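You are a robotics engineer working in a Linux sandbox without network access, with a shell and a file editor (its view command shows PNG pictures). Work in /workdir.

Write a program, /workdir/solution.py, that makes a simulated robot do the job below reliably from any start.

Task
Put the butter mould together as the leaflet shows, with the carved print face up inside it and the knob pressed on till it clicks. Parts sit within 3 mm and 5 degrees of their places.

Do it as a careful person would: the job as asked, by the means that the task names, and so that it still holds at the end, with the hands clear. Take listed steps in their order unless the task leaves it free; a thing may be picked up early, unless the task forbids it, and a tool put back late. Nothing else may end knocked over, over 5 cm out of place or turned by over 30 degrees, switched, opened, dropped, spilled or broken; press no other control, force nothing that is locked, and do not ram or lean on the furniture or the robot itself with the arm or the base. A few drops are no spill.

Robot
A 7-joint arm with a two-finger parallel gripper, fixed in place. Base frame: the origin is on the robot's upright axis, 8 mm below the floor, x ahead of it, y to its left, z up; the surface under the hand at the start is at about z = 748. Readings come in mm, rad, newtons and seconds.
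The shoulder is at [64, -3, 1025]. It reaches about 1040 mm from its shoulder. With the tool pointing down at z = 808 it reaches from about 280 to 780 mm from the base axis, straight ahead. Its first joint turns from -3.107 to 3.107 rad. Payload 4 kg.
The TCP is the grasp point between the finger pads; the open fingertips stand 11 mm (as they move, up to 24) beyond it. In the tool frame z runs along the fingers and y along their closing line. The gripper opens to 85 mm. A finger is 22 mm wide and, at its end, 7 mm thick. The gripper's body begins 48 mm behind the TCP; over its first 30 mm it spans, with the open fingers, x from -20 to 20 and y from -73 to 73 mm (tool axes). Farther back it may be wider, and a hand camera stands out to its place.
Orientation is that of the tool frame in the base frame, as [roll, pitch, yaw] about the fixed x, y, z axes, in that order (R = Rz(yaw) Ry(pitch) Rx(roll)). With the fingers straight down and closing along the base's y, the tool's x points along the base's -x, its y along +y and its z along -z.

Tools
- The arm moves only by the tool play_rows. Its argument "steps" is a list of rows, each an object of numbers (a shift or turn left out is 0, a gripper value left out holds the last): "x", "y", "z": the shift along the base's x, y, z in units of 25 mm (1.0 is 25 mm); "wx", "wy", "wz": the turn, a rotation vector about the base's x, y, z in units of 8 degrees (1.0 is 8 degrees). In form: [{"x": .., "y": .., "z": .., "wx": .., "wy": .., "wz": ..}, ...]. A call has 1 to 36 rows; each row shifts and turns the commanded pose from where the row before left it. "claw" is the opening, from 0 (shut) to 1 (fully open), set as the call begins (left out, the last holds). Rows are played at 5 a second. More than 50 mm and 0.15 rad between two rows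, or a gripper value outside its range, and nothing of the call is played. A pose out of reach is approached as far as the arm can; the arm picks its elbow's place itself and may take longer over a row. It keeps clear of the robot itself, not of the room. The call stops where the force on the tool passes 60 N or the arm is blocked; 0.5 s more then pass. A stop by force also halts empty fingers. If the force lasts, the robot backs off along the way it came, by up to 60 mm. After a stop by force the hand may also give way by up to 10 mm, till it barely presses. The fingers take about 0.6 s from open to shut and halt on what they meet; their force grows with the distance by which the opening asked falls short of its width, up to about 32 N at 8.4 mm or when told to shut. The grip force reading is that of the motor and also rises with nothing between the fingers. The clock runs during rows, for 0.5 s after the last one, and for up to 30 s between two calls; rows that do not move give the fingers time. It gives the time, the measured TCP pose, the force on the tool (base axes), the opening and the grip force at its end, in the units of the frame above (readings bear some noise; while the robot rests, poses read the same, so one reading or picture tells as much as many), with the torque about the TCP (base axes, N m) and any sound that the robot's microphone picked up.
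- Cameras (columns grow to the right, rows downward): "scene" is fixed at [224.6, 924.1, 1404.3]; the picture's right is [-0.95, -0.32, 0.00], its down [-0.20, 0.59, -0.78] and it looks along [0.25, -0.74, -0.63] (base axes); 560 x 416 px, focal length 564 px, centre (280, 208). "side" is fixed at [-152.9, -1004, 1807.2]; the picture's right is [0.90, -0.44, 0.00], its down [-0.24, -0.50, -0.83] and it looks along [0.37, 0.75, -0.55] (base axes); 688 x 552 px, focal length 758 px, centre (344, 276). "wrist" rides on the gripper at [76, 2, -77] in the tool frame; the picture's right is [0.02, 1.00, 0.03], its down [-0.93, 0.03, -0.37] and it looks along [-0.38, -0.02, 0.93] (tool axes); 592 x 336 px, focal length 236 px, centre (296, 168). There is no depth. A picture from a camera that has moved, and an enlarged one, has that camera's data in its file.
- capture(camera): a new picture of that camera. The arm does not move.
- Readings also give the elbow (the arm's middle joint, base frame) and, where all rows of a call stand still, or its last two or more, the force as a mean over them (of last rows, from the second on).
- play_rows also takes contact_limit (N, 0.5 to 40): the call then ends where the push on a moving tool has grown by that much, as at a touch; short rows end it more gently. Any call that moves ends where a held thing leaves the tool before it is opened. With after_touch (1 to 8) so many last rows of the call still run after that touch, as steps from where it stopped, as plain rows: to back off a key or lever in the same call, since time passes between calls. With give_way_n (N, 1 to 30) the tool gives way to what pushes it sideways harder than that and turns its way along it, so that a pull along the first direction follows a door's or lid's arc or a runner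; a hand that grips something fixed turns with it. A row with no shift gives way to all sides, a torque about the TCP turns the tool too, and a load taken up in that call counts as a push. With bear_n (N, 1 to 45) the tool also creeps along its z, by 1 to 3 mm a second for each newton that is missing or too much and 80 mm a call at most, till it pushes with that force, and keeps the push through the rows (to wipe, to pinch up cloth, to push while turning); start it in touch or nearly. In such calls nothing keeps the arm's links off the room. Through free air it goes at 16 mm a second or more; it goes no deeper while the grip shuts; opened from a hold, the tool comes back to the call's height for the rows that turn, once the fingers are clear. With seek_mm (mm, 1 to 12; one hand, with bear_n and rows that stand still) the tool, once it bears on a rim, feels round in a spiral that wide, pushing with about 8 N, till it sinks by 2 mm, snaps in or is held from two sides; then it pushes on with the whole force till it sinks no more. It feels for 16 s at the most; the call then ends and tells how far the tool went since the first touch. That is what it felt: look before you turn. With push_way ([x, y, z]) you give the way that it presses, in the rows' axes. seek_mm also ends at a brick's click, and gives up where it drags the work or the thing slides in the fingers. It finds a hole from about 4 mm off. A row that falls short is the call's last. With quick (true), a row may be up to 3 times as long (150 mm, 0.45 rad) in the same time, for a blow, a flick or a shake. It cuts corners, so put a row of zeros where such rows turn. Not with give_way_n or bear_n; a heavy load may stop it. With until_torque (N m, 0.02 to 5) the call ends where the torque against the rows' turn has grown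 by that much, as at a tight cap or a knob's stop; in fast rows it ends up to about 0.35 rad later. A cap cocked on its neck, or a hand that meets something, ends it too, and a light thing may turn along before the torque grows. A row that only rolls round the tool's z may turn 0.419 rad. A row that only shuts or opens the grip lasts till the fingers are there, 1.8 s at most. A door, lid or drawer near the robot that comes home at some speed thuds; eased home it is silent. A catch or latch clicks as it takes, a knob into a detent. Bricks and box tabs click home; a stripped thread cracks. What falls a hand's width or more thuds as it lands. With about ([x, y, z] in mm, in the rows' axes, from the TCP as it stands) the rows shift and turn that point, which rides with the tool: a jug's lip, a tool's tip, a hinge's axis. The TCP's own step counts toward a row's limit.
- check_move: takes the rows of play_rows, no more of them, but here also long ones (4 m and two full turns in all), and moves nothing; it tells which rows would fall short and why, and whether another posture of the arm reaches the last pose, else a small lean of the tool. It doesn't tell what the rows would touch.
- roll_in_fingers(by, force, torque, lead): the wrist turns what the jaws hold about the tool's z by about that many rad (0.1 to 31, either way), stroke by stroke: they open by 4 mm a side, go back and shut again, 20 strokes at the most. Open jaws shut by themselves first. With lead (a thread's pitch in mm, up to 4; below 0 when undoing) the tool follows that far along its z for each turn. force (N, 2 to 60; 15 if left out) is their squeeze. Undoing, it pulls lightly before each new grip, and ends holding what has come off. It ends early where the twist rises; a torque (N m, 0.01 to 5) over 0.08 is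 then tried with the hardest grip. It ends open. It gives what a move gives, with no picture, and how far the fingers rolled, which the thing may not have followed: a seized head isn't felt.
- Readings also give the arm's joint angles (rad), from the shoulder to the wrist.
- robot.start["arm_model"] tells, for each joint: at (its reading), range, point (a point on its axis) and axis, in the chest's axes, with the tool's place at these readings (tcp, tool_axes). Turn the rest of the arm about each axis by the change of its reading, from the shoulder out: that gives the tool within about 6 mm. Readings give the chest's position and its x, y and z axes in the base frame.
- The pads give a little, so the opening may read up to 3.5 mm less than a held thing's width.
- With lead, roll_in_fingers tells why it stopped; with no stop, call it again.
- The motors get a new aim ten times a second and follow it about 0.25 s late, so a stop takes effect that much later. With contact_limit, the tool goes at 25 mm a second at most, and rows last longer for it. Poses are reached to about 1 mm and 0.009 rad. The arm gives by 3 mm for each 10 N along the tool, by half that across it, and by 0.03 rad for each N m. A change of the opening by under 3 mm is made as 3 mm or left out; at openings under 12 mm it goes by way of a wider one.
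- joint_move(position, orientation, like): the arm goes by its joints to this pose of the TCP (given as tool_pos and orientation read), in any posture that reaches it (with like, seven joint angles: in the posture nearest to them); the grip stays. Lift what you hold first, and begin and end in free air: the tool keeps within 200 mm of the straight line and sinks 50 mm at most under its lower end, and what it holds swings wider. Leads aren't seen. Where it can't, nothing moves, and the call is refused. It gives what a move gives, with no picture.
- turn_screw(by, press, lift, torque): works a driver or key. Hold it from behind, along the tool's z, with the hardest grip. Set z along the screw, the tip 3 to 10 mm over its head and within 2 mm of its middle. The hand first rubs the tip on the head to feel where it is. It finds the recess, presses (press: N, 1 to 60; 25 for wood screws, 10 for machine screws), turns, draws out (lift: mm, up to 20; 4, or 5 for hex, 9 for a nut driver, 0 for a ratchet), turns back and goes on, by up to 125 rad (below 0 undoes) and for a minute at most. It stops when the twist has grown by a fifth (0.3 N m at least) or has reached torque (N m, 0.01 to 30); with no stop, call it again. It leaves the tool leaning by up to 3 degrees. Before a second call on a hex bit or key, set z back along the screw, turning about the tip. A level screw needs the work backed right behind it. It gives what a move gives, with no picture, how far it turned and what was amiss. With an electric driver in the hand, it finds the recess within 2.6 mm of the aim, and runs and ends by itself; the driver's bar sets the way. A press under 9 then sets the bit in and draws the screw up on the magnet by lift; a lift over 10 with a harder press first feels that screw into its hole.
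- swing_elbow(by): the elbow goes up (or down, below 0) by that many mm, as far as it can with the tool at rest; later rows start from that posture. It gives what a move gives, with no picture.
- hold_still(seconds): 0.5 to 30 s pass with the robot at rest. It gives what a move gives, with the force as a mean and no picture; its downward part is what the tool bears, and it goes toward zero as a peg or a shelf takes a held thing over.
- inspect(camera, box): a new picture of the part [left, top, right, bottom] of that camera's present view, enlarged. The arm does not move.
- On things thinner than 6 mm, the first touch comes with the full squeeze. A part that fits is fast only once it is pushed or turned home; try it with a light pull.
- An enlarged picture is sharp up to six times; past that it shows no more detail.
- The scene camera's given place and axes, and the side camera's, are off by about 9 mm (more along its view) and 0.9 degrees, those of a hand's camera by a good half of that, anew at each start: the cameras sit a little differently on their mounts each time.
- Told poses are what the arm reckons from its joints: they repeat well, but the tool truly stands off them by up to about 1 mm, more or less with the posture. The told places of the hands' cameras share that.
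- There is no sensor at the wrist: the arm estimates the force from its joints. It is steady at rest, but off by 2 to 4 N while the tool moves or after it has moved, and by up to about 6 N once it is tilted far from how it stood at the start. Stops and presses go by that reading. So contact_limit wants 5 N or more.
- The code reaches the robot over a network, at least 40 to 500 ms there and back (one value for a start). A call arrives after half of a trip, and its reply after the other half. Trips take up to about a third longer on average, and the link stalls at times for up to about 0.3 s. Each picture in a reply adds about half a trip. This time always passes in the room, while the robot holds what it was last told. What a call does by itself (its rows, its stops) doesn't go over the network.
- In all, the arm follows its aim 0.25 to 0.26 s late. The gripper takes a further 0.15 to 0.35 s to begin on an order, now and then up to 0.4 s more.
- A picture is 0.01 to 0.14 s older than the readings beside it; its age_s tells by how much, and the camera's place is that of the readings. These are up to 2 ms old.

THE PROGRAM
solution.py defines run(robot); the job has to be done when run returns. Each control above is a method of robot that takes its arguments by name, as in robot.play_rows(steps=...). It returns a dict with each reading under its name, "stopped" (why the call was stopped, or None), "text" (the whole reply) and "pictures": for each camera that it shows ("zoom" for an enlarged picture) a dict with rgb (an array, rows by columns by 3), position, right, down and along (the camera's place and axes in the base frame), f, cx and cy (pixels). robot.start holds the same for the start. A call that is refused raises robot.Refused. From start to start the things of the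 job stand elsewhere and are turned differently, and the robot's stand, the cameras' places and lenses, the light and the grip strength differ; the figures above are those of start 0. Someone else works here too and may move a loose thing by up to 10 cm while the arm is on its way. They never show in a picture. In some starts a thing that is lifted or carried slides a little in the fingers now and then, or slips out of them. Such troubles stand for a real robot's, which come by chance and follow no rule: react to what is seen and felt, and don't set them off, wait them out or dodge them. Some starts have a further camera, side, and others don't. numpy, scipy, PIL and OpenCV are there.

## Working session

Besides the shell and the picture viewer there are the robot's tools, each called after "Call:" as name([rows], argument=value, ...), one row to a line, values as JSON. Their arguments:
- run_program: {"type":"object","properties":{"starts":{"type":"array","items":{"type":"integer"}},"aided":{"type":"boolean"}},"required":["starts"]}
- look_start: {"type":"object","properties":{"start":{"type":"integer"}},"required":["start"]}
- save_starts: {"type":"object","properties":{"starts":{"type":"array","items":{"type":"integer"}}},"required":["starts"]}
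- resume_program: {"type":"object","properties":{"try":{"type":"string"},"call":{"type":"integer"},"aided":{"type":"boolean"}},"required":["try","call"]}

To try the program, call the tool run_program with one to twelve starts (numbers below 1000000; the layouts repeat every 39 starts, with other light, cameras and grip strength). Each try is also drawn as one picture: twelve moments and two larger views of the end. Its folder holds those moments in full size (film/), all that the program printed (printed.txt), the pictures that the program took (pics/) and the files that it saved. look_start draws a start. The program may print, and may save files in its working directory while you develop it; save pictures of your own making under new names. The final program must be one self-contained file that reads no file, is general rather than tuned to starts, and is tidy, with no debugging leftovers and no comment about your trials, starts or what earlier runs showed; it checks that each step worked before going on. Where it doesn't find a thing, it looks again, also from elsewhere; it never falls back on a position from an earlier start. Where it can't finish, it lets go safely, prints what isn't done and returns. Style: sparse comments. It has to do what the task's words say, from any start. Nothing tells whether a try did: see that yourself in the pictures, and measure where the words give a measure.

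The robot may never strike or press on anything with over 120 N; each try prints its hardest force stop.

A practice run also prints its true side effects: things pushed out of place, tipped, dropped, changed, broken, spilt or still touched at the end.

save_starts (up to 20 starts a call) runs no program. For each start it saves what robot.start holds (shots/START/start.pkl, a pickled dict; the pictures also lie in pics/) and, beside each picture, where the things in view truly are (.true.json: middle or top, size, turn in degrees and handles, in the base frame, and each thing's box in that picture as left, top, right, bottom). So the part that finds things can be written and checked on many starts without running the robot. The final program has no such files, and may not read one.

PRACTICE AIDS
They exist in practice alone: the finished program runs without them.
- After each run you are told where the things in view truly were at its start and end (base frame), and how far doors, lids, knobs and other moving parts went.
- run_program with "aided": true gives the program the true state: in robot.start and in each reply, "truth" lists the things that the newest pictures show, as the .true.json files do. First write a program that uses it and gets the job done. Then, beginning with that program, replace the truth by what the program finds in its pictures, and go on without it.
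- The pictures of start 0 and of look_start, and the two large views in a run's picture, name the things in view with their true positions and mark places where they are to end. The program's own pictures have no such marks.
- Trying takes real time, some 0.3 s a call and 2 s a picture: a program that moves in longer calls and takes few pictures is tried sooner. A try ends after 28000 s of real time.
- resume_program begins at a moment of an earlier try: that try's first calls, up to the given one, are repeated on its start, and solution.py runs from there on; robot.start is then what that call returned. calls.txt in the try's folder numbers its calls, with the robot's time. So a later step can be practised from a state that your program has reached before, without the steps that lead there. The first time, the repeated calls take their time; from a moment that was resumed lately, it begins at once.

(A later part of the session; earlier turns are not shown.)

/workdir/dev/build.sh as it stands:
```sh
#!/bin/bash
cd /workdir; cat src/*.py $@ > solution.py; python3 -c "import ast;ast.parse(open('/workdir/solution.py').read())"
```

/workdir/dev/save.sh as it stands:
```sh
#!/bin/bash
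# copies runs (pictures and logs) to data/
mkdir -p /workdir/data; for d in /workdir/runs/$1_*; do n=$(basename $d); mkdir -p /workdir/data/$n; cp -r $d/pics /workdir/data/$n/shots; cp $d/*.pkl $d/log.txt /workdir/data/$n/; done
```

```bash
cd /workdir && cat src/h_job.py; cat dev/dbg.py dev/wrap.py
```

```text
# ---------------------------------------------------------------- the job

HOVER = 22.0

# How far above its seat a part may be let go, and how far it is eased towards its lower end when it tips on a rim.
FITS = {"print": (2.5, 0), "side board": (3.2, 1.2), "end board": (6, 1.2), "yoke": (3, -1.2), "plunger": (6, 1.2), "knob": (4, -1.2)}
STAGES, PATIENCE = 70, 9
STROKES = [(2, 0), (-2, 0), (0, 1.6), (0, -1.6), (3.5, 0), (-3.5, 0), (-2, 2.6), (2, 2.6), (2, -2.6), (-2, -2.6)]


class Job(Bench):
    def __init__(self, robot):
        super().__init__(robot)
        self.mishaps, self.tried, self.nudges = collections.Counter(), [], []

    @property
    def convincing(self):
        """The score that a close look has to reach; less is asked once looks from all round have been taken too."""
        return max(0.58 - 0.08 * self.mishaps[len(self.placed)], 0.4)

    @property
    def carried(self):
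        return self.held.at(self.arm.T @ self.grip)

    def settle(self, goal, grip=np.eye(4), within=0.4):
        """Small corrections till the tool, or what it holds, reads as being straight above the goal."""
        arm, before = self.arm, np.inf
        for _ in range(5):
            now = arm.T @ grip
            d = offset(now, goal) * (1, 1, 0, 1, 1, 1)
            d[3:] *= np.abs(d[3:]) > 0.005
            miss = max(norm(d[:3]), 60 * norm(d[3:]))
            if miss < within:
                break
            gain, before = 0.6 if miss < 0.75 * before else 0.9, miss
            self.move(moved(now, gain * d) @ inv(now) @ arm.aim)
        dbg("settled", offset(goal, arm.T @ grip), _)

    def move(self, goal, pace=12.0):
        there = self.arm.go(goal, pace)
        dbg("travel", there, goal)
        self.check_hold()
        check(there, "the arm didn't get where it was sent")

    # taking

    def pick(self, part, grasp):
        """Take the part; False if a close look shows that the grasp has to be planned anew."""
        arm = self.arm
        self.tried.append(part.T @ grasp.tool)
        self.travel(leaned_into_reach(part.T @ grasp.tool @ pose(-STAND_OFF * Z)), opening=FULL_OPENING)
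        views = [self.eye.view(part.corners, 20)] + self.side_views(part.corners, part)
        found = self.relocate(part, views)
        dbg("look", part.kind, offset(part.T, found.T), found.score, "lean", gap(upright(arm.T), arm.T)[1] / DEG, grasp.cost)
        if found.score < self.convincing:
            raise Mishap(f"the {part.kind} isn't where it was", part.middle)
        change, part.T = np.dot(gap(part.T, found.T), (1, 50)), found.T
        if change > 8:
            self.tried.pop()
            return False
        tool = part.T @ grasp.tool
        arm.claw(grasp.opening)
        there = arm.feel_way(tool, 10.0, 12)
        dbg("down", there, tool)
        check(there, f"the fingers didn't get round the {part.kind}")
        self.settle(tool, within=0.9)
        arm.claw(0, 4)
        dbg("shut", True, tool)
        check(abs(arm.opening - grasp.width) < 4.5, f"the fingers missed the {part.kind}")
        self.held, self.grip, self.width = part, inv(arm.T) @ part.T, grasp.width
        (self.loose if part in self.loose else self.placed).remove(part)
        self.tried, self.nudges = [], []
        self.draw_in()
        arm.rise(28, 10.0, rest=2)
        seen = self.measure_grip([inv(grasp.square)])
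        hold, *planned = contact(part.shape, np.array([inv(self.grip), grasp.square, grasp.tool]), self.width, 3.5)[0]
        if not seen or hold < 0.55 * min(*planned, 550):
            self.lower(part.T, 7)
            self.release()
            raise Mishap(f"the {part.kind} didn't lie well in the fingers", part.middle)
        return True

    def draw_in(self):
        """Bring a part that stood near the table's rim further in before it is raised."""
        corners, relief = self.carried.corners, Relief(self.table, self.scene)
        load = apply(self.arm.T, self.load()) + 6 * Z
        shifts = open_shifts(lambda s: relief.headroom(load + s, 18) > 3 and 300 < stretch(shifted(self.arm.T, s)) < ARM_REACH - 3)
        shift = min(shifts, key=lambda s: max(outside(self.top, corners + s).max(), -90) + 0.2 * norm(s))
        if norm(shift) > 15:
            dbg("draw in", shift, outside(self.top, corners).max(), outside(self.top, corners + shift).max())
            self.move(shifted(self.arm.aim, 6 * Z))
            self.move(shifted(self.arm.aim, shift), 20.0)

    def measure_grip(self, guesses=()):
        """See how the part lies in the fingers: it may have slid along the pads or turned about their closing line."""
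        self.check_hold()
        part, tool = self.carried, self.arm.T
        views = [self.eye.view(part.corners, 12)] + self.side_views(part.corners, part)
        dbg("keep", "grip", part.kind, part.T, tool, self.eye.fix, self.onlooker and self.onlooker.fix, [(p.kind, p.T) for p in self.scene])
        slack = (2, 0.7, 2, 0.006, 0.03, 0.1 if part.kind in ("plunger", "knob") else 0.008)
        found = refind(part, views, self.scene, tool, slack, [(-21, 0, -12, 0, -0.9, 0), (21, 0, 42, 0, 0.9, 0)],
                       [tool @ grip for grip in guesses])
        dbg("inhand", offset(self.grip, inv(tool) @ found.T), found.score, contact(part.shape, (inv(found.T) @ tool)[None], self.width, 3.5)[0])
        if found.score > self.convincing - 0.05:
            self.grip = inv(tool) @ found.T
        return found.score > self.convincing - 0.05

    # putting

    def lower(self, goal, force):
        """Lower the held part towards the goal till it bears on something."""
        arm = self.arm
        arm.feel_way(shifted(arm.aim, (goal[2, 3] - 3 - (arm.aim @ self.grip)[2, 3]) * Z), 4.0, force)
        dbg("lower", True, goal @ inv(self.grip))
        self.check_hold()

    def release(self):
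        part, self.held = self.held, None
        part.T = self.arm.T @ self.grip
        self.loose.append(part)
        self.withdraw(self.width + 9)

    def withdraw(self, opening):
        arm = self.arm
        arm.claw(opening, 4)
        arm.go(leaned_into_reach(arm.aim @ pose(-STAND_OFF * Z)), 15.0)
        arm.claw(FULL_OPENING)

    def set_down(self, goal):
        part = self.held
        self.travel(leaned_into_reach(shifted(goal, 30 * Z) @ inv(self.grip)))
        if self.measure_grip():
            self.move(shifted(goal, 8 * Z) @ inv(self.grip))
            self.settle(goal, self.grip)
        self.lower(goal, 7)
        self.release()
        part.T = shifted(goal, (part.middle - part.at(goal).middle) * (1, 1, 0))

    def put_aside(self):
        plan = self.plan_aside(self.carried)
        goal, cost = plan.goal(inv(self.grip), self.width)
        check(np.isfinite(cost), f"there is no room to put the {self.held.kind} aside")
        self.set_down(plan.goals[goal])

    def let_go(self):
        """Lower the held part onto whatever is under it and open the fingers."""
        part = self.carried
        self.lower(shifted(part.T, (self.table - part.corners[:, 2].min()) * Z), 7)
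        self.release()

    def locate_mould(self, guides):
        """The base's pose as the parts that guide the next one show it."""
        mates = [p for p in self.mould if p.kind in guides]
        views = [self.eye.view(np.vstack([p.corners for p in mates]), screens=[self.carried])]
        self.track_mould(views)
        copies = [p.at(p.T) for p in self.mould]
        fit(copies, views, self.loose, (3, 3, 0.4, 0.001, 0.001, 0.025), reaches=(4, 3, 2, 1.2, 0.7, 0.5))
        rough, near = copies[0].T, [c for c in copies if c.kind in guides]
        place = inv(near[0].T) @ rough
        fit(near, views, copies + self.loose, (2, 2, 0.7, 0.002, 0.002, 0.015), reaches=(2, 1.5, 1, 0.7, 0.5, 0.4))
        dbg("mould", offset(self.base.T, rough), joint_score(copies), offset(rough, near[0].T @ place), joint_score(near))
        check(joint_score(near) > self.convincing - (0.25 if "plunger" in guides else 0.05), "the mould isn't as it was")
        return near[0].T @ place if joint_score(near) > 0.55 else rough

    def insert(self, place, depth, guides):
        """Put the held part into its place on the base and let it go there."""
        arm, part = self.arm, self.held
        arm.clicked &= part.kind != "knob"
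        self.travel(leaned_into_reach(shifted(self.base.T @ place, (depth + HOVER) * Z) @ inv(self.grip)))
        for aside in sorted(box((0, 1.8, -1.8), (0, 1.7, -1.7), (0,)), key=norm):
            check(self.measure_grip(), f"the {part.kind} can't be made out in the fingers")
            seat = self.locate_mould(guides) @ place @ pose(aside)
            if self.work_in(seat, depth):
                self.release()
                return self.confirm(part)
            arm.rise(seat[2, 3] + depth + HOVER - self.carried.T[2, 3], 8.0, rest=2)
        raise Mishap(f"the {part.kind} doesn't go into its place")

    def line_up(self, seat, depth):
        cost = effort((seat @ inv(self.grip))[None], np.array([self.width]), Relief(self.table, self.scene), -2, 6)
        check(np.isfinite(cost[0]), f"the {self.held.kind} has shifted too far in the fingers")
        self.move(shifted(seat, (depth + 4) * Z) @ inv(self.grip))
        self.settle(seat, self.grip)

    def work_in(self, seat, depth):
        """Lower the part into its seat; tells whether it got home.

        A part that tips in the fingers has caught at its raised end and is tried a little further along.
        """
        def height():
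            return self.carried.T[2, 3] - seat[2, 3]

        nearly_home, easing = FITS[self.held.kind]
        stage, tips = depth - 3 if depth > 40 else 0, 0
        self.line_up(seat, depth)
        for _ in range(7):
            self.lower(shifted(seat, stage * Z), 12)
            expected = self.carried
            if height() < nearly_home or self.measure_grip() and height() < nearly_home:
                return True
            dip = np.cross(offset(expected.T, self.carried.T)[3:], Z) * self.held.shape.radius
            dbg("height", height(), stage, dip)
            if norm(dip) > 2.5 and tips < 2:
                seat, tips = shifted(seat, easing * unit(dip)), tips + 1
                self.arm.rise(depth + 3 + norm(dip) - height(), 8.0)
                self.line_up(seat, depth)
            elif norm(dip) <= 2.5 and height() < stage - 0.5:
                stage = 0
            elif stage or not self.rub_in(seat):
                break
        return False

    def rub_in(self, seat):
        """Bear lightly on a part that has caught on a rim and move it to and fro; tells whether it sank."""
        arm = self.arm
        centre, height = shifted(arm.aim, (arm.T[2, 3] - arm.aim[2, 3] - 2.5) * Z), arm.T[2, 3]
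        for x, y in STROKES:
            arm.go(shifted(centre, seat[:3, :3] @ (x, y, 0)), 1.5)
            dbg("rub %s %s" % (x, y), True, seat @ inv(self.grip))
            self.check_hold()
            if height - arm.T[2, 3] > 1.6 or arm.stopped:
                break
        arm.go(shifted(arm.aim, arm.T[:3, 3] - arm.aim[:3, 3]), 3.0)
        return height - arm.T[2, 3] > 1.6

    def confirm(self, part):
        """Count the part as placed if the cameras show it in its place."""
        part.T = self.seat_of(part)
        views = [self.eye.view(part.corners, 35)]
        fit(self.mould, views, self.loose, (3, 3, 0.1, 0.0002, 0.0002, 0.025))
        found = self.relocate(part, views + self.side_views(part.corners, part))
        dbg("placed", part.kind, offset(part.T, found.T), found.score)
        check(found.score > FOUND and self.seated(found), f"it isn't clear that the {part.kind} is in its place")
        self.sort(self.scene)

    # pressing

    def touch(self, part, point, shift=0 * Z):
        """Set the shut fingertips on a point on or by the part, turned so that they can go on by the shift."""
        arm, relief = self.arm, Relief(self.table, self.besides(part))
        tools = np.array([leaned_into_reach(pose(point, a * DEG * Z) @ DOWN @ pose(-fingertip(0) * Z), point, 15)
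                          for a in range(0, 360, 15)])
        cost, *onward = (effort(shifted(tools, s * shift), np.zeros(len(tools)), relief, play=0) for s in (0, 0.3, 0.6, 1))
        cost += np.minimum(onward, 5).sum(0) + [0.1 * gap(arm.T, T)[1] for T in tools]
        check(np.isfinite(cost.min()), f"the fingers can't get at the {part.kind}")
        tool = tools[cost.argmin()]
        self.travel(shifted(tool, 30 * Z), opening=0)
        self.move(shifted(tool, 10 * Z))
        self.settle(tool, within=0.9)
        arm.go(shifted(arm.aim, -13 * Z), 4.0, contact_limit=8)
        dbg("touch", True, tool)

    def way_out(self, part):
        """A level shift that brings the part to where there is more room, preferably in a direction not yet tried."""
        relief, core = Relief(self.table, self.besides(part)), apply(part.T, part.shape.core)
        shifts = open_shifts(lambda s: relief.headroom(core + s, 0) >= min(relief.headroom(core, 0), 0)
                             and outside(self.top, core + s).max() < max(outside(self.top, core).max(), -50))
        merit = np.minimum(relief.room(self.top, core + shifts[:, None]), 40).mean(1) - 0.05 * np.abs(norm(shifts) - 50) \
            - 0.1 * np.maximum(np.abs(norm((part.middle + shifts - SHOULDER)[:, :2]) - 500), 130) \
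            - sum(15 * (unit(shifts) @ unit(shift) > 0.7) for shift in self.nudges) - 100 * (norm(shifts) == 0)
        return shifts[merit.argmax()]

    def nudge(self, part, shift):
        """Slide a part with the fingertips: from behind where they fit in, or else by its top."""
        own, core = Relief(self.table, [part]), apply(part.T, part.shape.core)
        spot = core[norm(core - core.mean(0)).argmin()] * (1, 1, 0)
        steps = np.arange(20, -part.shape.radius - 25, -2.0)
        track = spot + np.outer(steps, unit(shift))
        top, others = (-relief.headroom(track[:, None], 13) for relief in (own, Relief(self.table, self.besides(part))))
        track[:, 2] = np.maximum(np.maximum.accumulate(others) + 6, top.max() - 25)
        behind = track[(steps < 0) & (top < track[:, 2] - 4) & (track[:, 2] < top.max() - 1)]
        dbg("nudge", part.kind, shift, behind[:1])
        self.nudges.append(shift)
        self.touch(part, behind[0] if len(behind) else spot + own.under(spot) * Z, shift)
        self.arm.feel_way(leaned_into_reach(shifted(self.arm.aim, shift + 6 * unit(shift) - Z)), 6.0, 12)
        dbg("nudged", True, self.arm.aim)

    def press_home(self, part):
        """Press a part that has stuck on its way in, at its higher end."""
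        reach = 0 if part.shape.turned else 0.4 * part.shape.hi[0]
        seat = part.at(self.seat_of(part))
        ends = apply(part.T, part.shape.middle + np.outer((0, -reach, reach), X)
                     + np.sign(part.T[2, 2]) * (part.shape.hi - part.shape.middle) * Z)
        self.touch(part, ends[(ends[:, 2] + (0.5, 0, 0)).argmax()])
        self.arm.go(shifted(self.arm.aim, (seat.middle[2] - part.middle[2] - 4) * Z), 4.0, contact_limit=12)
        dbg("pressed", True, self.arm.aim)
        self.arm.rise(STAND_OFF)
        self.arm.claw(FULL_OPENING)
        self.confirm(part)

    def press_knob(self):
        """Press on the knob with the shut fingertips till it clicks."""
        arm, knob = self.arm, next(p for p in self.placed if p.kind == "knob")
        self.touch(knob, apply(knob.T, KNOB_TOP * Z))
        for force in (25, 45):
            if not arm.clicked:
                arm.follow([], 12, bear_n=force, push_way=[0, 0, -1])
                dbg("press", True, arm.aim)
        arm.aim = arm.T
        if not arm.clicked:
            arm.go(shifted(arm.aim, -3.5 * Z), 1.0, rest=4)
            dbg("harder", True, arm.aim)
        arm.rise(55)
        check(arm.clicked, "the knob didn't click")

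    # the steps

    def plan(self, part, seats, roomy):
        relief = Relief(self.table, self.besides(part))
        return Plan(part.kind, seats, relief, relief.stops(self.top, part) if roomy else ())

    def plan_aside(self, part):
        relief = Relief(self.table, self.besides(part))
        stops = relief.stops(self.top, part)
        check(len(stops), f"there is no room to put the {part.kind} aside")
        return Plan(part.kind, stops, relief)

    def on_base(self, part):
        points = apply(inv(self.base.T) @ part.T, part.shape.core)
        return part.kind in SEATS and ((np.abs(points[:, :2]) < (110, 70)).all(1) & (points[:, 2] > SLOT_FLOOR)).any()

    def uncover(self, part):
        """Make room round a part that can't be taken: slide it away, or take away a part that hems it in."""
        shift, core = self.way_out(part), apply(part.T, part.shape.core)
        covers = [p for p in self.loose if p is not part and p.kind in SEATS and p.distance(core).min() < 30]
        if self.on_base(part) and self.placed:
            latest = max((p.kind for p in self.placed), key=list(SEATS).index)
            covers += [p for p in self.placed if p.kind == latest and not self.fast(p)]
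        for cover in sorted(covers, key=lambda p: p.distance(core).min()) if norm(shift) < 25 or len(self.nudges) > 1 else ():
            grasp = self.plan_aside(cover).grasp(cover, self.tried[:-1])
            if np.isfinite(grasp.cost):
                self.pick(cover, grasp)
                break
        else:
            self.nudge(part, shift)
        raise Mishap(f"there was no room to take the {part.kind}", part.middle)

    def advance(self, kind, places, depth, guides):
        """One stage of bringing a part of this kind to a free place: take it, and set it down or put it in."""
        taken = [p.middle for p in self.placed if p.kind == kind]
        places = [place @ same for place in places for same in SAME[kind]
                  if all(norm(apply(self.base.T @ place, SHAPES[kind].middle) - m) > 10 for m in taken)]
        seats = [self.base.T @ place for place in places]
        strays = sorted(filter(self.on_base, self.loose), key=lambda p: p.middle[2])
        parts = strays[-1:] or [p for p in self.loose if p.kind == kind]
        part = parts[0]
        if part.kind == kind and self.seated(part, depth - 3, 4, 0.25) and self.mishaps[len(self.placed)] % 3:
            return self.press_home(part)
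        if part.kind != kind:
            grasp = self.plan_aside(part).grasp(part, self.tried[:-1])
        else:
            for roomy in (False, True):
                grasp, part = min(((self.plan(p, seats, roomy).grasp(p, self.tried[:-1]), p) for p in parts),
                                  key=lambda way: way[0].cost)
                if grasp.cost < HOP + 1:
                    break
        if not np.isfinite(grasp.cost):
            return self.uncover(part)
        if not self.pick(part, grasp):
            return
        if part.kind != kind:
            return self.put_aside()
        for roomy in (False, True):
            plan = self.plan(part, seats, roomy)
            goal, cost = plan.goal(inv(self.grip), self.width)
            if cost < HOP + 1:
                break
        dbg("goal", goal, len(seats), cost, plan.goals[goal][2, :3], plan.goals[goal][:3, 3])
        if not np.isfinite(cost):
            self.put_aside()
        elif goal < len(seats):
            self.insert(places[goal], depth, guides)
        else:
            self.set_down(plan.goals[goal])

    def steps_left(self):
        return [step for step in STEPS if sum(p.kind == step[0] for p in self.placed) < len(step[1])]

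    def free_hand(self):
        if self.held:
            try:
                self.put_aside()
            except Mishap:
                if self.held:
                    self.let_go()
                raise
        else:
            self.withdraw(self.arm.opening + 10 * (self.arm.opening > 3))

    def recover(self, where):
        """Empty the hand and find out how things stand now, beginning where the trouble was."""
        self.free_hand()
        if self.base:
            centre = np.r_[where[:2], self.table + 30]
            at_mould = norm((centre - self.base.middle)[:2]) < 100 and not missing(self.scene)
            if at_mould:
                self.inspect_mould()
            if missing(self.scene) or not at_mould:
                self.follow_up(self.review(self.look_round(centre, all_round(-10, 330)), centre, 170))
        if missing(self.scene):
            self.survey()

    def assemble(self):
        """Work through the steps, looking again after each mishap; returns why it had to stop short, if it did."""
        trouble, inspected = None, False
        for _ in range(STAGES):
            try:
                if trouble is not None:
                    self.recover(trouble)
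                elif not self.base:
                    self.survey()
                trouble, left = None, self.steps_left()
                if left and all(p.kind != left[0][0] for p in self.loose):
                    return f"the {left[0][0]} is nowhere to be seen"
                if left:
                    self.advance(*left[0])
                elif not self.arm.clicked:
                    self.press_knob()
                elif not inspected:
                    self.inspect_mould()
                    inspected = True
                else:
                    return None
            except (Mishap, self.arm.robot.Refused) as mishap:
                print(f"Looking again: {mishap.args[0]}.")
                dbg("MISHAP")
                trouble = mishap.args[1] if isinstance(mishap, Mishap) and mishap.args[1:] else self.arm.T[:3, 3]
                self.mishaps[len(self.placed)] += 1
                if self.mishaps[len(self.placed)] > PATIENCE:
                    return mishap.args[0]
        return "it took too many tries"

    def stand_back(self):
        try:
            if self.held:
                self.free_hand()
        except Mishap as mishap:
            print(f"While letting go: {mishap.args[0]}.")
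        self.withdraw(self.arm.opening + 10)
        self.arm.rise(max(0.0, self.table + 250 - self.arm.T[2, 3]), 30.0)


def run(robot):
    job = Job(robot)
    dbg("job", job)
    reason = job.assemble()
    job.stand_back()
    if reason:
        undone = [f"placing the {step[0]}" for step in job.steps_left()] + ["pressing the knob on"] * (not job.arm.clicked)
        print(f"Stopped because {reason}. Not done: {', '.join(undone) or 'the last check'}.")
    else:
        print("The butter mould is assembled and the knob has clicked.")

np.set_printoptions(precision=3,suppress=True,linewidth=220)
KEEP=[]
def dbg(tag,*a):
    if tag=='job': globals()['JOB']=a[0]; return
    if tag=='low' and a[1]>a[2]: return
    if tag=='keep': return KEEP.append((len(REC.log),)+a)
    arm=JOB.arm; r=[x for x in REC.log if isinstance(x[2],dict) and 'tool_pos' in x[2]][-1][2]
    head='#%d %.0fs %s'%(len(REC.log),r['time_s'],tag)
    if len(a)==2 and isinstance(a[1],np.ndarray) and a[1].shape==(4,4):
        extra=[(k[:90],str(v)[:90]) for k,v in r.items() if k not in('stopped','text','time_s','tool_pos','orientation','wrist_force','wrist_torque','opening','grip_force','joint angles','elbow',"joints allow a turn about the tool's z of",'chest position','chest axes','pictures','truth','mean force') and 'by as much as was asked' not in str(v)]
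        if tag=='travel' and a[0] and not extra: return
        d=offset(a[1],arm.T)
        print(head,'' if a[0] else 'FAIL',d[:3].round(1),d[3:],'STOP' if r['stopped'] else '','F',r['wrist_force'],'op',r['opening'],extra or '',r['joint angles'] if not a[0] else '')
    else: print(head,*[round(x,2) if isinstance(x,float) else x for x in a])
NAMES={'mould base':'base','carved print':'print','dark yoke':'yoke','butter plunger':'plunger','plunger knob':'knob','draining block':'block','side board':'side board','end board':'end board'}

import pickle as _pk, os as _os, glob as _glob, json as _json, time as _time
def _loadpic(path):
    from PIL import Image
    d=_json.load(open(path[:-4]+'.json')); d={k:(np.array(v) if isinstance(v,list) else v) for k,v in d.items()}
    d['rgb']=np.array(Image.open(path).convert('RGB')); return d
class _Rec:
    """records calls; replays the first n calls of an earlier try"""
    def __init__(s,robot,src=None,n=0):
        s._r=robot; s.log=[]; s._old=[]; s.src=src
        if robot is not None: s.Refused=robot.Refused; s.start=robot.start
        else: s.Refused=type('Refused',(Exception,),{})
        if src:
            s.start,old=_pk.load(open(src+'/log.pkl','rb'))
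            files=[f for f in sorted(_glob.glob(src+'/pics/*.png'),key=lambda f:int(_os.path.basename(f).split('_')[0])) if not _os.path.basename(f).startswith('000')]
            for name,kw,rep in old:
                if isinstance(rep,dict):
                    for c in rep['pictures']:
                        if rep['pictures'][c] is None: rep['pictures'][c]=files.pop(0)
            s._old=old[:n] if n else old
    def __getattr__(s,name):
        def call(**kw):
            if len(s.log)<len(s._old):
                nm,_,rep=s._old[len(s.log)]
                if nm!=name and not {nm,name}<={'inspect','capture'}: raise SystemExit(f'replay mismatch at {len(s.log)+1}: {nm} vs {name}')
                s.log.append((nm,kw,rep))
                if not isinstance(rep,dict): raise s.Refused(rep)
                pics={c:_loadpic(f) for c,f in rep['pictures'].items()}
                if pics: p=next(iter(pics.values())); pics={'zoom':p,kw.get('camera'):p}
                return dict(rep,pictures=pics)
            if s._r is None: raise SystemExit('end of replay')
            try: rep=getattr(s._r,name)(**kw)
            except s.Refused as e:
                s.log.append((name,kw,str(e))); raise
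            s.log.append((name,kw,dict(rep,pictures={c:None for c in rep.get('pictures',{})})))
            return rep
        return call
_run=run
RESUME=None
def run(robot):
    r=_Rec(robot,*(RESUME or ()))
    globals()['REC']=r; t=_time.process_time()
    import contextlib,io,sys
    out=io.StringIO()
    try:
        with contextlib.redirect_stdout(out if robot is not None else sys.stdout): _run(r)
    finally:
        open('log.txt','w').write(out.getvalue()); print('\n'.join(l[:150] for l in out.getvalue().splitlines() if not l.startswith('#') or 'MISHAP' in l or 'FAIL' in l)[-900:])
        _pk.dump((r.start,r.log),open('log.pkl','wb')); _pk.dump(KEEP,open('keep.pkl','wb')); print('cpu %.0f s'%(_time.process_time()-t))
```

```bash
cd /workdir && dev/build.sh dev/dbg.py dev/wrap.py && wc solution.py && df -h /workdir | tail -1 && du -sh data runs
```

```text
  2028  12619 103141 solution.py
/dev/vda        252G   11G   71G  14% /
3.0G	data
3.4G	runs
```

Call:
run_program(starts=[3004,3005,3006,3007,3008,3009,3010,3011,3012,3013,3014,3015])

```text
start 3004: the program ran to its end; ended at 482 s after 283 calls; force stops 0; side effects: none; picture: runs/029_start3004/film.png
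truly, at the start (base frame, mm): mould base middle [561.0, 112.0, 754.0], turned 84.0 degrees; carved print middle [770.0, 286.0, 740.0], turned 81.0 degrees; side board middle [636.0, 394.0, 776.0], turned 76.0 degrees; end board middle [583.0, 408.0, 771.0], turned 75.0 degrees; dark yoke middle [456.0, 387.0, 755.0], turned 69.0 degrees; side board middle [663.0, -161.0, 776.0], turned -88.0 degrees; end board middle [608.0, -163.0, 771.0], turned -90.0 degrees; dark yoke middle [476.0, -146.0, 755.0], turned -73.0 degrees; butter plunger middle [755.0, 151.0, 775.0], turned 86.0 degrees; plunger knob middle [673.0, 50.0, 748.0], turned 77.0 degrees; draining block middle [608.0, -163.0, 743.0], turned -88.0 degrees
truly, at the end (base frame, mm): mould base middle [561.0, 112.0, 754.0], turned 84.0 degrees; carved print middle [561.0, 113.0, 776.0], turned 84.0 degrees; side board middle [525.0, 116.0, 793.0], turned -96.0 degrees; end board middle [554.0, 51.0, 798.0], turned -6.0 degrees; dark yoke middle [552.0, 31.0, 820.0], turned -6.0 degrees; side board middle [597.0, 108.0, 793.0], turned 84.0 degrees; end board middle [568.0, 173.0, 798.0], turned -6.0 degrees; dark yoke middle [570.0, 192.0, 820.0], turned -6.0 degrees; butter plunger middle [562.0, 112.0, 827.0], turned 84.0 degrees; plunger knob middle [562.0, 112.0, 876.0], turned 104.0 degrees; draining block middle [608.0, -163.0, 743.0], turned -88.0 degrees
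Looking again: the plunger isn't where it was.
#203 343s MISHAP
The butter mould is assembled and the knob has clicked.
cpu 59 s

start 3005: the program ran to its end; ended at 696 s after 357 calls; force stops 0; side effects: none; picture: runs/029_start3005/film.png
truly, at the start (base frame, mm): mould base middle [497.0, 197.0, 770.0], turned -86.0 degrees; carved print middle [651.0, 402.0, 756.0], turned -92.0 degrees; side board middle [544.0, 478.0, 792.0], turned 88.0 degrees; end board middle [489.0, 479.0, 787.0], turned 88.0 degrees; dark yoke middle [349.0, 526.0, 771.0], turned -91.0 degrees; side board middle [616.0, -123.0, 792.0], turned -84.0 degrees; end board middle [562.0, -129.0, 787.0], turned 96.0 degrees; dark yoke middle [408.0, -114.0, 771.0], turned 68.0 degrees; butter plunger middle [645.0, 136.0, 791.0], turned 91.0 degrees; plunger knob middle [402.0, 19.0, 764.0], turned 140.0 degrees; draining block middle [489.0, 479.0, 759.0], turned -92.0 degrees
truly, at the end (base frame, mm): mould base middle [497.0, 197.0, 770.0], turned -86.0 degrees; carved print middle [497.0, 197.0, 792.0], turned -86.0 degrees; side board middle [533.0, 200.0, 809.0], turned 94.0 degrees; end board middle [502.0, 136.0, 814.0], turned 4.0 degrees; dark yoke middle [503.0, 116.0, 835.0], turned -176.0 degrees; side board middle [461.0, 195.0, 809.0], turned -86.0 degrees; end board middle [493.0, 258.0, 814.0], turned -176.0 degrees; dark yoke middle [491.0, 278.0, 835.0], turned 4.0 degrees; butter plunger middle [498.0, 197.0, 843.0], turned 94.0 degrees; plunger knob middle [498.0, 197.0, 892.0], turned 166.0 degrees; draining block middle [562.0, -129.0, 759.0], turned -84.0 degrees
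#81 187s travel FAIL [ 123.4 -251.5   47.9] [-0.004 -0.006  0.035] STOP F [-1.8, -0.3, -0.1] op 0.0 [('stopped in row 5', 'the held thing left the too
Looking again: the side board slipped out of the fingers.
#81 187s MISHAP
The butter mould is assembled and the knob has clicked.
cpu 67 s

start 3006: the program ran to its end; ended at 558 s after 302 calls; force stops 0; side effects: none; picture: runs/029_start3006/film.png
truly, at the start (base frame, mm): mould base middle [450.0, 115.0, 760.0], turned -92.0 degrees; carved print middle [639.0, 273.0, 746.0], turned 11.0 degrees; side board middle [503.0, 437.0, 782.0], turned 106.0 degrees; end board middle [450.0, 422.0, 777.0], turned -74.0 degrees; dark yoke middle [397.0, 406.0, 771.0], turned 106.0 degrees; side board middle [586.0, -169.0, 782.0], turned -84.0 degrees; end board middle [532.0, -175.0, 777.0], turned -86.0 degrees; dark yoke middle [477.0, -181.0, 771.0], turned 96.0 degrees; butter plunger middle [727.0, -184.0, 782.0], turned -29.0 degrees; plunger knob middle [705.0, 65.0, 754.0], turned -94.0 degrees; draining block middle [532.0, -175.0, 749.0], turned -84.0 degrees; leaflet middle [861.0, 142.0, 871.0], turned -89.0 degrees
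truly, at the end (base frame, mm): mould base middle [450.0, 115.0, 760.0], turned -92.0 degrees; carved print middle [450.0, 115.0, 782.0], turned 88.0 degrees; side board middle [487.0, 114.0, 799.0], turned 88.0 degrees; end board middle [449.0, 54.0, 804.0], turned 178.0 degrees; dark yoke middle [449.0, 33.0, 826.0], turned -2.0 degrees; side board middle [415.0, 115.0, 799.0], turned -92.0 degrees; end board middle [453.0, 176.0, 804.0], turned -2.0 degrees; dark yoke middle [454.0, 195.0, 826.0], turned 178.0 degrees; butter plunger middle [452.0, 115.0, 834.0], turned 88.0 degrees; plunger knob middle [452.0, 115.0, 882.0], turned -72.0 degrees; draining block middle [531.0, -175.0, 749.0], turned -84.0 degrees
#32 96s down FAIL [-0.8 -0.8  9.1] [-0.016 -0.009 -0.007] STOP F [-2.3, -0.6, 3.0] op 72.8  [0.635, 1.077, 0.449, 1.049, -0.428, 1.098, -0.024]
Looking again: the fingers didn't get round the print.
#32 96s MISHAP
The butter mould is assembled and the knob has clicked.
cpu 53 s

start 3007: the program ran to its end; ended at 569 s after 305 calls; force stops 0; side effects: none; picture: runs/029_start3007/film.png
truly, at the start (base frame, mm): mould base middle [487.0, 158.0, 763.0], turned -85.0 degrees; carved print middle [667.0, 250.0, 749.0], turned -124.0 degrees; side board middle [479.0, 472.0, 785.0], turned 87.0 degrees; end board middle [424.0, 475.0, 780.0], turned -91.0 degrees; dark yoke middle [674.0, 428.0, 765.0], turned -107.0 degrees; side board middle [502.0, -122.0, 785.0], turned -87.0 degrees; end board middle [447.0, -125.0, 780.0], turned 93.0 degrees; dark yoke middle [626.0, -150.0, 765.0], turned -30.0 degrees; butter plunger middle [681.0, 39.0, 785.0], turned -59.0 degrees; plunger knob middle [350.0, 166.0, 757.0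], turned -104.0 degrees; draining block middle [447.0, -125.0, 752.0], turned -87.0 degrees
truly, at the end (base frame, mm): mould base middle [487.0, 158.0, 763.0], turned -85.0 degrees; carved print middle [487.0, 158.0, 785.0], turned -85.0 degrees; side board middle [523.0, 160.0, 802.0], turned 95.0 degrees; end board middle [492.0, 97.0, 807.0], turned -175.0 degrees; dark yoke middle [481.0, 238.0, 829.0], turned -176.0 degrees; side board middle [451.0, 154.0, 802.0], turned -85.0 degrees; end board middle [482.0, 218.0, 807.0], turned -175.0 degrees; dark yoke middle [494.0, 77.0, 829.0], turned 5.0 degrees; butter plunger middle [488.0, 159.0, 837.0], turned -85.0 degrees; plunger knob middle [488.0, 159.0, 885.0], turned -149.0 degrees; draining block middle [447.0, -125.0, 752.0], turned -87.0 degrees
Looking again: the print slipped out of the fingers.
#33 97s MISHAP
Looking again: the print didn't lie well in the fingers.
#58 152s MISHAP
The butter mould is assembled and the knob has clicked.
cpu 59 s

start 3008: the program ran to its end; ended at 413 s after 255 calls; force stops 0; side effects: none; picture: runs/029_start3008/film.png
truly, at the start (base frame, mm): mould base middle [537.0, 168.0, 764.0], turned -84.0 degrees; carved print middle [728.0, 393.0, 750.0], turned -4.0 degrees; side board middle [536.0, 478.0, 786.0], turned 103.0 degrees; end board middle [482.0, 465.0, 781.0], turned 103.0 degrees; dark yoke middle [392.0, 169.0, 766.0], turned 87.0 degrees; side board middle [631.0, -127.0, 786.0], turned -77.0 degrees; end board middle [578.0, -139.0, 781.0], turned -79.0 degrees; dark yoke middle [440.0, -62.0, 766.0], turned 78.0 degrees; butter plunger middle [716.0, 32.0, 786.0], turned 87.0 degrees; plunger knob middle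 [686.0, 292.0, 758.0], turned 141.0 degrees; draining block middle [482.0, 465.0, 753.0], turned -77.0 degrees
truly, at the end (base frame, mm): mould base middle [537.0, 168.0, 764.0], turned -84.0 degrees; carved print middle [537.0, 168.0, 786.0], turned 96.0 degrees; side board middle [573.0, 171.0, 804.0], turned 96.0 degrees; end board middle [543.0, 107.0, 808.0], turned 6.0 degrees; dark yoke middle [545.0, 86.0, 830.0], turned 6.0 degrees; side board middle [501.0, 164.0, 803.0], turned -84.0 degrees; end board middle [531.0, 228.0, 808.0], turned 6.0 degrees; dark yoke middle [529.0, 248.0, 830.0], turned 6.0 degrees; butter plunger middle [538.0, 168.0, 838.0], turned 96.0 degrees; plunger knob middle [538.0, 168.0, 887.0], turned 163.0 degrees; draining block middle [577.0, -139.0, 753.0], turned -77.0 degrees; leaflet middle [885.0, 106.0, 875.0], turned -84.0 degrees
The butter mould is assembled and the knob has clicked.
cpu 48 s

start 3009: the program ran to its end; ended at 444 s after 271 calls; force stops 0; side effects: none; picture: runs/029_start3009/film.png
truly, at the start (base frame, mm): mould base middle [489.0, 154.0, 762.0], turned -73.0 degrees; carved print middle [666.0, 325.0, 748.0], turned 117.0 degrees; side board middle [556.0, 436.0, 784.0], turned 89.0 degrees; end board middle [501.0, 437.0, 779.0], turned 89.0 degrees; dark yoke middle [366.0, 441.0, 763.0], turned 104.0 degrees; side board middle [602.0, -125.0, 784.0], turned -94.0 degrees; end board middle [547.0, -120.0, 779.0], turned 86.0 degrees; dark yoke middle [365.0, 59.0, 763.0], turned 109.0 degrees; butter plunger middle [686.0, 89.0, 783.0], turned -92.0 degrees; plunger knob middle [673.0, 198.0, 756.0], turned -132.0 degrees; draining block middle [547.0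, -120.0, 751.0], turned -94.0 degrees
truly, at the end (base frame, mm): mould base middle [489.0, 154.0, 762.0], turned -73.0 degrees; carved print middle [489.0, 155.0, 784.0], turned 107.0 degrees; side board middle [524.0, 166.0, 801.0], turned 107.0 degrees; end board middle [508.0, 97.0, 806.0], turned 17.0 degrees; dark yoke middle [514.0, 77.0, 827.0], turned 17.0 degrees; side board middle [455.0, 144.0, 801.0], turned -73.0 degrees; end board middle [472.0, 213.0, 806.0], turned -163.0 degrees; dark yoke middle [466.0, 232.0, 827.0], turned -163.0 degrees; butter plunger middle [491.0, 155.0, 835.0], turned -73.0 degrees; plunger knob middle [491.0, 155.0, 884.0], turned -118.0 degrees; draining block middle [501.0, 437.0, 751.0], turned -91.0 degrees
The butter mould is assembled and the knob has clicked.
cpu 52 s

start 3010: the program ran to its end; ended at 489 s after 277 calls; force stops 0; side effects: none; picture: runs/029_start3010/film.png
truly, at the start (base frame, mm): mould base middle [454.0, 188.0, 758.0], turned -82.0 degrees; carved print middle [597.0, 393.0, 744.0], turned -153.0 degrees; side board middle [491.0, 485.0, 780.0], turned 91.0 degrees; end board middle [436.0, 483.0, 775.0], turned 91.0 degrees; dark yoke middle [319.0, 379.0, 760.0], turned 123.0 degrees; side board middle [545.0, -150.0, 780.0], turned -95.0 degrees; end board middle [490.0, -146.0, 775.0], turned 85.0 degrees; dark yoke middle [332.0, 72.0, 760.0], turned 119.0 degrees; butter plunger middle [637.0, 104.0, 780.0], turned -49.0 degrees; plunger knob middle [631.0, 210.0, 752.0], turned 95.0 degrees; draining block middle [436.0, 483.0, 747.0], turned -89.0 degrees
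truly, at the end (base frame, mm): mould base middle [454.0, 188.0, 758.0], turned -82.0 degrees; carved print middle [454.0, 188.0, 780.0], turned -81.0 degrees; side board middle [490.0, 194.0, 797.0], turned 98.0 degrees; end board middle [462.0, 128.0, 802.0], turned 8.0 degrees; dark yoke middle [466.0, 108.0, 824.0], turned 8.0 degrees; side board middle [418.0, 183.0, 797.0], turned -82.0 degrees; end board middle [444.0, 249.0, 802.0], turned -172.0 degrees; dark yoke middle [442.0, 269.0, 824.0], turned -172.0 degrees; butter plunger middle [455.0, 189.0, 832.0], turned -82.0 degrees; plunger knob middle [455.0, 189.0, 881.0], turned 111.0 degrees; draining block middle [490.0, -146.0, 747.0], turned -95.0 degrees
Looking again: the fingers missed the knob.
#229 390s MISHAP
The butter mould is assembled and the knob has clicked.
cpu 59 s

start 3011: the program ran to its end; ended at 437 s after 265 calls; force stops 0; side effects: none; picture: runs/029_start3011/film.png
truly, at the start (base frame, mm): mould base middle [524.0, 197.0, 767.0], turned -101.0 degrees; carved print middle [682.0, 410.0, 753.0], turned 80.0 degrees; side board middle [606.0, 498.0, 789.0], turned 85.0 degrees; end board middle [551.0, 503.0, 784.0], turned 85.0 degrees; dark yoke middle [421.0, 460.0, 769.0], turned 103.0 degrees; side board middle [565.0, -82.0, 789.0], turned -98.0 degrees; end board middle [511.0, -74.0, 784.0], turned 82.0 degrees; dark yoke middle [401.0, -3.0, 769.0], turned -89.0 degrees; butter plunger middle [651.0, -28.0, 789.0], turned -101.0 degrees; plunger knob middle [650.0, 203.0, 761.0], turned 115.0 degrees; draining block middle [551.0, 503.0, 756.0], turned -95.0 degrees
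truly, at the end (base frame, mm): mould base middle [524.0, 197.0, 767.0], turned -101.0 degrees; carved print middle [525.0, 197.0, 789.0], turned -101.0 degrees; side board middle [560.0, 190.0, 807.0], turned 79.0 degrees; end board middle [537.0, 257.0, 811.0], turned -11.0 degrees; dark yoke middle [509.0, 118.0, 833.0], turned -11.0 degrees; side board middle [489.0, 205.0, 806.0], turned -101.0 degrees; end board middle [513.0, 137.0, 811.0], turned 169.0 degrees; dark yoke middle [541.0, 277.0, 833.0], turned -11.0 degrees; butter plunger middle [526.0, 198.0, 841.0], turned -101.0 degrees; plunger knob middle [526.0, 198.0, 890.0], turned 105.0 degrees; draining block middle [551.0, 503.0, 756.0], turned -95.0 degrees; draining block middle [511.0, -74.0, 756.0], turned -98.0 degrees
The butter mould is assembled and the knob has clicked.
cpu 51 s

start 3012: the program ran to its end; ended at 581 s after 307 calls; force stops 0; side effects: none; picture: runs/029_start3012/film.png
truly, at the start (base frame, mm): mould base middle [498.0, 59.0, 753.0], turned -4.0 degrees; carved print middle [636.0, 277.0, 739.0], turned -158.0 degrees; side board middle [513.0, 387.0, 775.0], turned 74.0 degrees; end board middle [460.0, 402.0, 770.0], turned 74.0 degrees; dark yoke middle [347.0, 438.0, 755.0], turned -92.0 degrees; side board middle [549.0, -154.0, 775.0], turned -94.0 degrees; end board middle [494.0, -150.0, 770.0], turned 86.0 degrees; dark yoke middle [377.0, -219.0, 755.0], turned 82.0 degrees; butter plunger middle [657.0, -180.0, 775.0], turned -133.0 degrees; plunger knob middle [532.0, 214.0, 747.0], turned 47.0 degrees; draining block middle [494.0, -150.0, 742.0], turned -94.0 degrees
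truly, at the end (base frame, mm): mould base middle [498.0, 59.0, 753.0], turned -4.0 degrees; carved print middle [498.0, 59.0, 775.0], turned 177.0 degrees; side board middle [496.0, 23.0, 792.0], turned -4.0 degrees; end board middle [437.0, 63.0, 797.0], turned 86.0 degrees; dark yoke middle [417.0, 64.0, 819.0], turned -94.0 degrees; side board middle [500.0, 95.0, 792.0], turned 176.0 degrees; end board middle [559.0, 55.0, 797.0], turned -94.0 degrees; dark yoke middle [579.0, 53.0, 819.0], turned -94.0 degrees; butter plunger middle [498.0, 59.0, 827.0], turned 176.0 degrees; plunger knob middle [498.0, 59.0, 876.0], turned 13.0 degrees; draining block middle [494.0, -150.0, 742.0], turned -94.0 degrees; draining block middle [460.0, 402.0, 742.0], turned -106.0 degrees
Looking again: the side board didn't lie well in the fingers.
#83 176s MISHAP
Looking again: the yoke slipped out of the fingers.
#205 393s MISHAP
The butter mould is assembled and the knob has clicked.
cpu 55 s

start 3013: the program ran to its end; ended at 473 s after 261 calls; force stops 0; side effects: none; picture: runs/029_start3013/film.png
truly, at the start (base frame, mm): mould base middle [532.0, 295.0, 764.0], turned 3.0 degrees; carved print middle [601.0, 529.0, 750.0], turned 127.0 degrees; side board middle [493.0, 561.0, 786.0], turned 95.0 degrees; end board middle [438.0, 556.0, 781.0], turned 95.0 degrees; dark yoke middle [346.0, 320.0, 766.0], turned -68.0 degrees; side board middle [530.0, -49.0, 786.0], turned -106.0 degrees; end board middle [477.0, -33.0, 781.0], turned 74.0 degrees; dark yoke middle [399.0, 56.0, 766.0], turned 62.0 degrees; butter plunger middle [659.0, 16.0, 786.0], turned -12.0 degrees; plunger knob middle [662.0, 138.0, 758.0], turned 53.0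 degrees; draining block middle [477.0, -33.0, 753.0], turned -106.0 degrees
truly, at the end (base frame, mm): mould base middle [532.0, 295.0, 764.0], turned 3.0 degrees; carved print middle [533.0, 295.0, 786.0], turned 2.0 degrees; side board middle [534.0, 259.0, 803.0], turned 2.0 degrees; end board middle [472.0, 292.0, 808.0], turned 93.0 degrees; dark yoke middle [614.0, 298.0, 830.0], turned -88.0 degrees; side board middle [531.0, 331.0, 804.0], turned -178.0 degrees; end board middle [594.0, 297.0, 808.0], turned 93.0 degrees; dark yoke middle [452.0, 291.0, 830.0], turned 93.0 degrees; butter plunger middle [534.0, 296.0, 838.0], turned 2.0 degrees; plunger knob middle [534.0, 296.0, 887.0], turned 76.0 degrees; draining block middle [438.0, 556.0, 753.0], turned -85.0 degrees
The butter mould is assembled and the knob has clicked.
cpu 52 s

start 3014: the program ran to its end; ended at 523 s after 313 calls; force stops 0; side effects: none; picture: runs/029_start3014/film.png
truly, at the start (base frame, mm): mould base middle [433.0, 149.0, 755.0], turned -75.0 degrees; carved print middle [653.0, 324.0, 741.0], turned 103.0 degrees; side board middle [539.0, 447.0, 777.0], turned 95.0 degrees; end board middle [484.0, 441.0, 772.0], turned 95.0 degrees; dark yoke middle [353.0, 350.0, 757.0], turned -107.0 degrees; side board middle [587.0, -105.0, 777.0], turned -83.0 degrees; end board middle [533.0, -111.0, 772.0], turned 97.0 degrees; dark yoke middle [392.0, -200.0, 757.0], turned -64.0 degrees; butter plunger middle [729.0, -161.0, 777.0], turned 13.0 degrees; plunger knob middle [618.0, 166.0, 749.0], turned 52.0 degrees; draining block middle [484.0, 441.0, 744.0], turned -85.0 degrees
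truly, at the end (base frame, mm): mould base middle [433.0, 149.0, 755.0], turned -75.0 degrees; carved print middle [434.0, 150.0, 777.0], turned 105.0 degrees; side board middle [469.0, 159.0, 794.0], turned 105.0 degrees; end board middle [449.0, 90.0, 799.0], turned 15.0 degrees; dark yoke middle [455.0, 72.0, 821.0], turned -165.0 degrees; side board middle [399.0, 140.0, 794.0], turned -75.0 degrees; end board middle [418.0, 208.0, 799.0], turned -165.0 degrees; dark yoke middle [413.0, 228.0, 821.0], turned 15.0 degrees; butter plunger middle [435.0, 150.0, 829.0], turned -75.0 degrees; plunger knob middle [435.0, 150.0, 877.0], turned 61.0 degrees; draining block middle [484.0, 441.0, 744.0], turned -85.0 degrees
The butter mould is assembled and the knob has clicked.
cpu 61 s

start 3015: the program ran to its end; ended at 573 s after 327 calls; force stops 0; side effects: none; picture: runs/029_start3015/film.png
truly, at the start (base frame, mm): mould base middle [636.0, 147.0, 769.0], turned 2.0 degrees; carved print middle [714.0, 416.0, 755.0], turned -40.0 degrees; side board middle [609.0, 462.0, 791.0], turned 92.0 degrees; end board middle [554.0, 460.0, 786.0], turned 92.0 degrees; dark yoke middle [421.0, 445.0, 770.0], turned 44.0 degrees; side board middle [651.0, -123.0, 791.0], turned -88.0 degrees; end board middle [596.0, -125.0, 786.0], turned 92.0 degrees; dark yoke middle [478.0, -120.0, 770.0], turned 100.0 degrees; butter plunger middle [761.0, -139.0, 790.0], turned 24.0 degrees; plunger knob middle [453.0, 279.0, 763.0], turned -18.0 degrees; draining block middle [554.0, 460.0, 758.0], turned -88.0 degrees
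truly, at the end (base frame, mm): mould base middle [636.0, 147.0, 769.0], turned 2.0 degrees; carved print middle [636.0, 147.0, 791.0], turned 2.0 degrees; side board middle [634.0, 183.0, 808.0], turned -178.0 degrees; end board middle [575.0, 145.0, 813.0], turned 92.0 degrees; dark yoke middle [717.0, 150.0, 834.0], turned -88.0 degrees; side board middle [637.0, 111.0, 808.0], turned 2.0 degrees; end board middle [697.0, 149.0, 813.0], turned -88.0 degrees; dark yoke middle [555.0, 144.0, 834.0], turned -87.0 degrees; butter plunger middle [637.0, 148.0, 842.0], turned 2.0 degrees; plunger knob middle [637.0, 148.0, 891.0], turned -44.0 degrees; leaflet middle [916.0, 211.0, 879.0], turned -91.0 degrees; draining block middle [554.0, 460.0, 758.0], turned -88.0 degrees
#163 289s travel FAIL [-97.8 218.2 -47.9] [-0.007  0.001 -0.614] STOP F [-0.4, -0.1, 0.1] op 0.0 [('stopped in row 5', 'the held thing left the tool; 
Looking again: the yoke slipped out of the fingers.
#163 289s MISHAP
The butter mould is assembled and the knob has clicked.
cpu 61 s
```

```bash
cd /workdir && dev/save.sh 029 >/dev/null 2>&1; python3 dev/stats.py runs/029_* 2>&1 | tail -40; cat dev/stats.py
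```

```text
import re,glob,sys,collections,numpy as np
np.set_printoptions(precision=2,suppress=True,linewidth=200)
S=collections.defaultdict(list)
for f in sorted(sum((glob.glob(f'/workdir/data/{p}_*/log.txt') for p in sys.argv[1:]),[])):
    L=open(f).read().splitlines(); snap=False
    for l in L:
        snap|="'snap'" in l
        m=re.match(r'#(\d+) \d+s (placed|reviewed|look) ([a-z ]+) \[(.*?)\] ([\d.]+)',l)
        if m and (m[2]!='reviewed' or snap): 
            v=np.array(m[4].split(),float); S[m[2],m[3]].append((float(m[5]),np.linalg.norm(v[:3]),np.linalg.norm(v[3:])*57.3,f.split('/')[-2]+'#'+m[1]))
        if snap and ' known ' in l: break
for k,v in sorted(S.items()):
    a=np.array([x[:3] for x in v])
    print(k,len(a),'score',np.sort(a[:,0])[:4],np.median(a[:,0]),'| mm',-np.sort(-a[:,1])[:3],'| deg',-np.sort(-a[:,2])[:3],min(v)[3],max(v,key=lambda x:x[1])[3])
```

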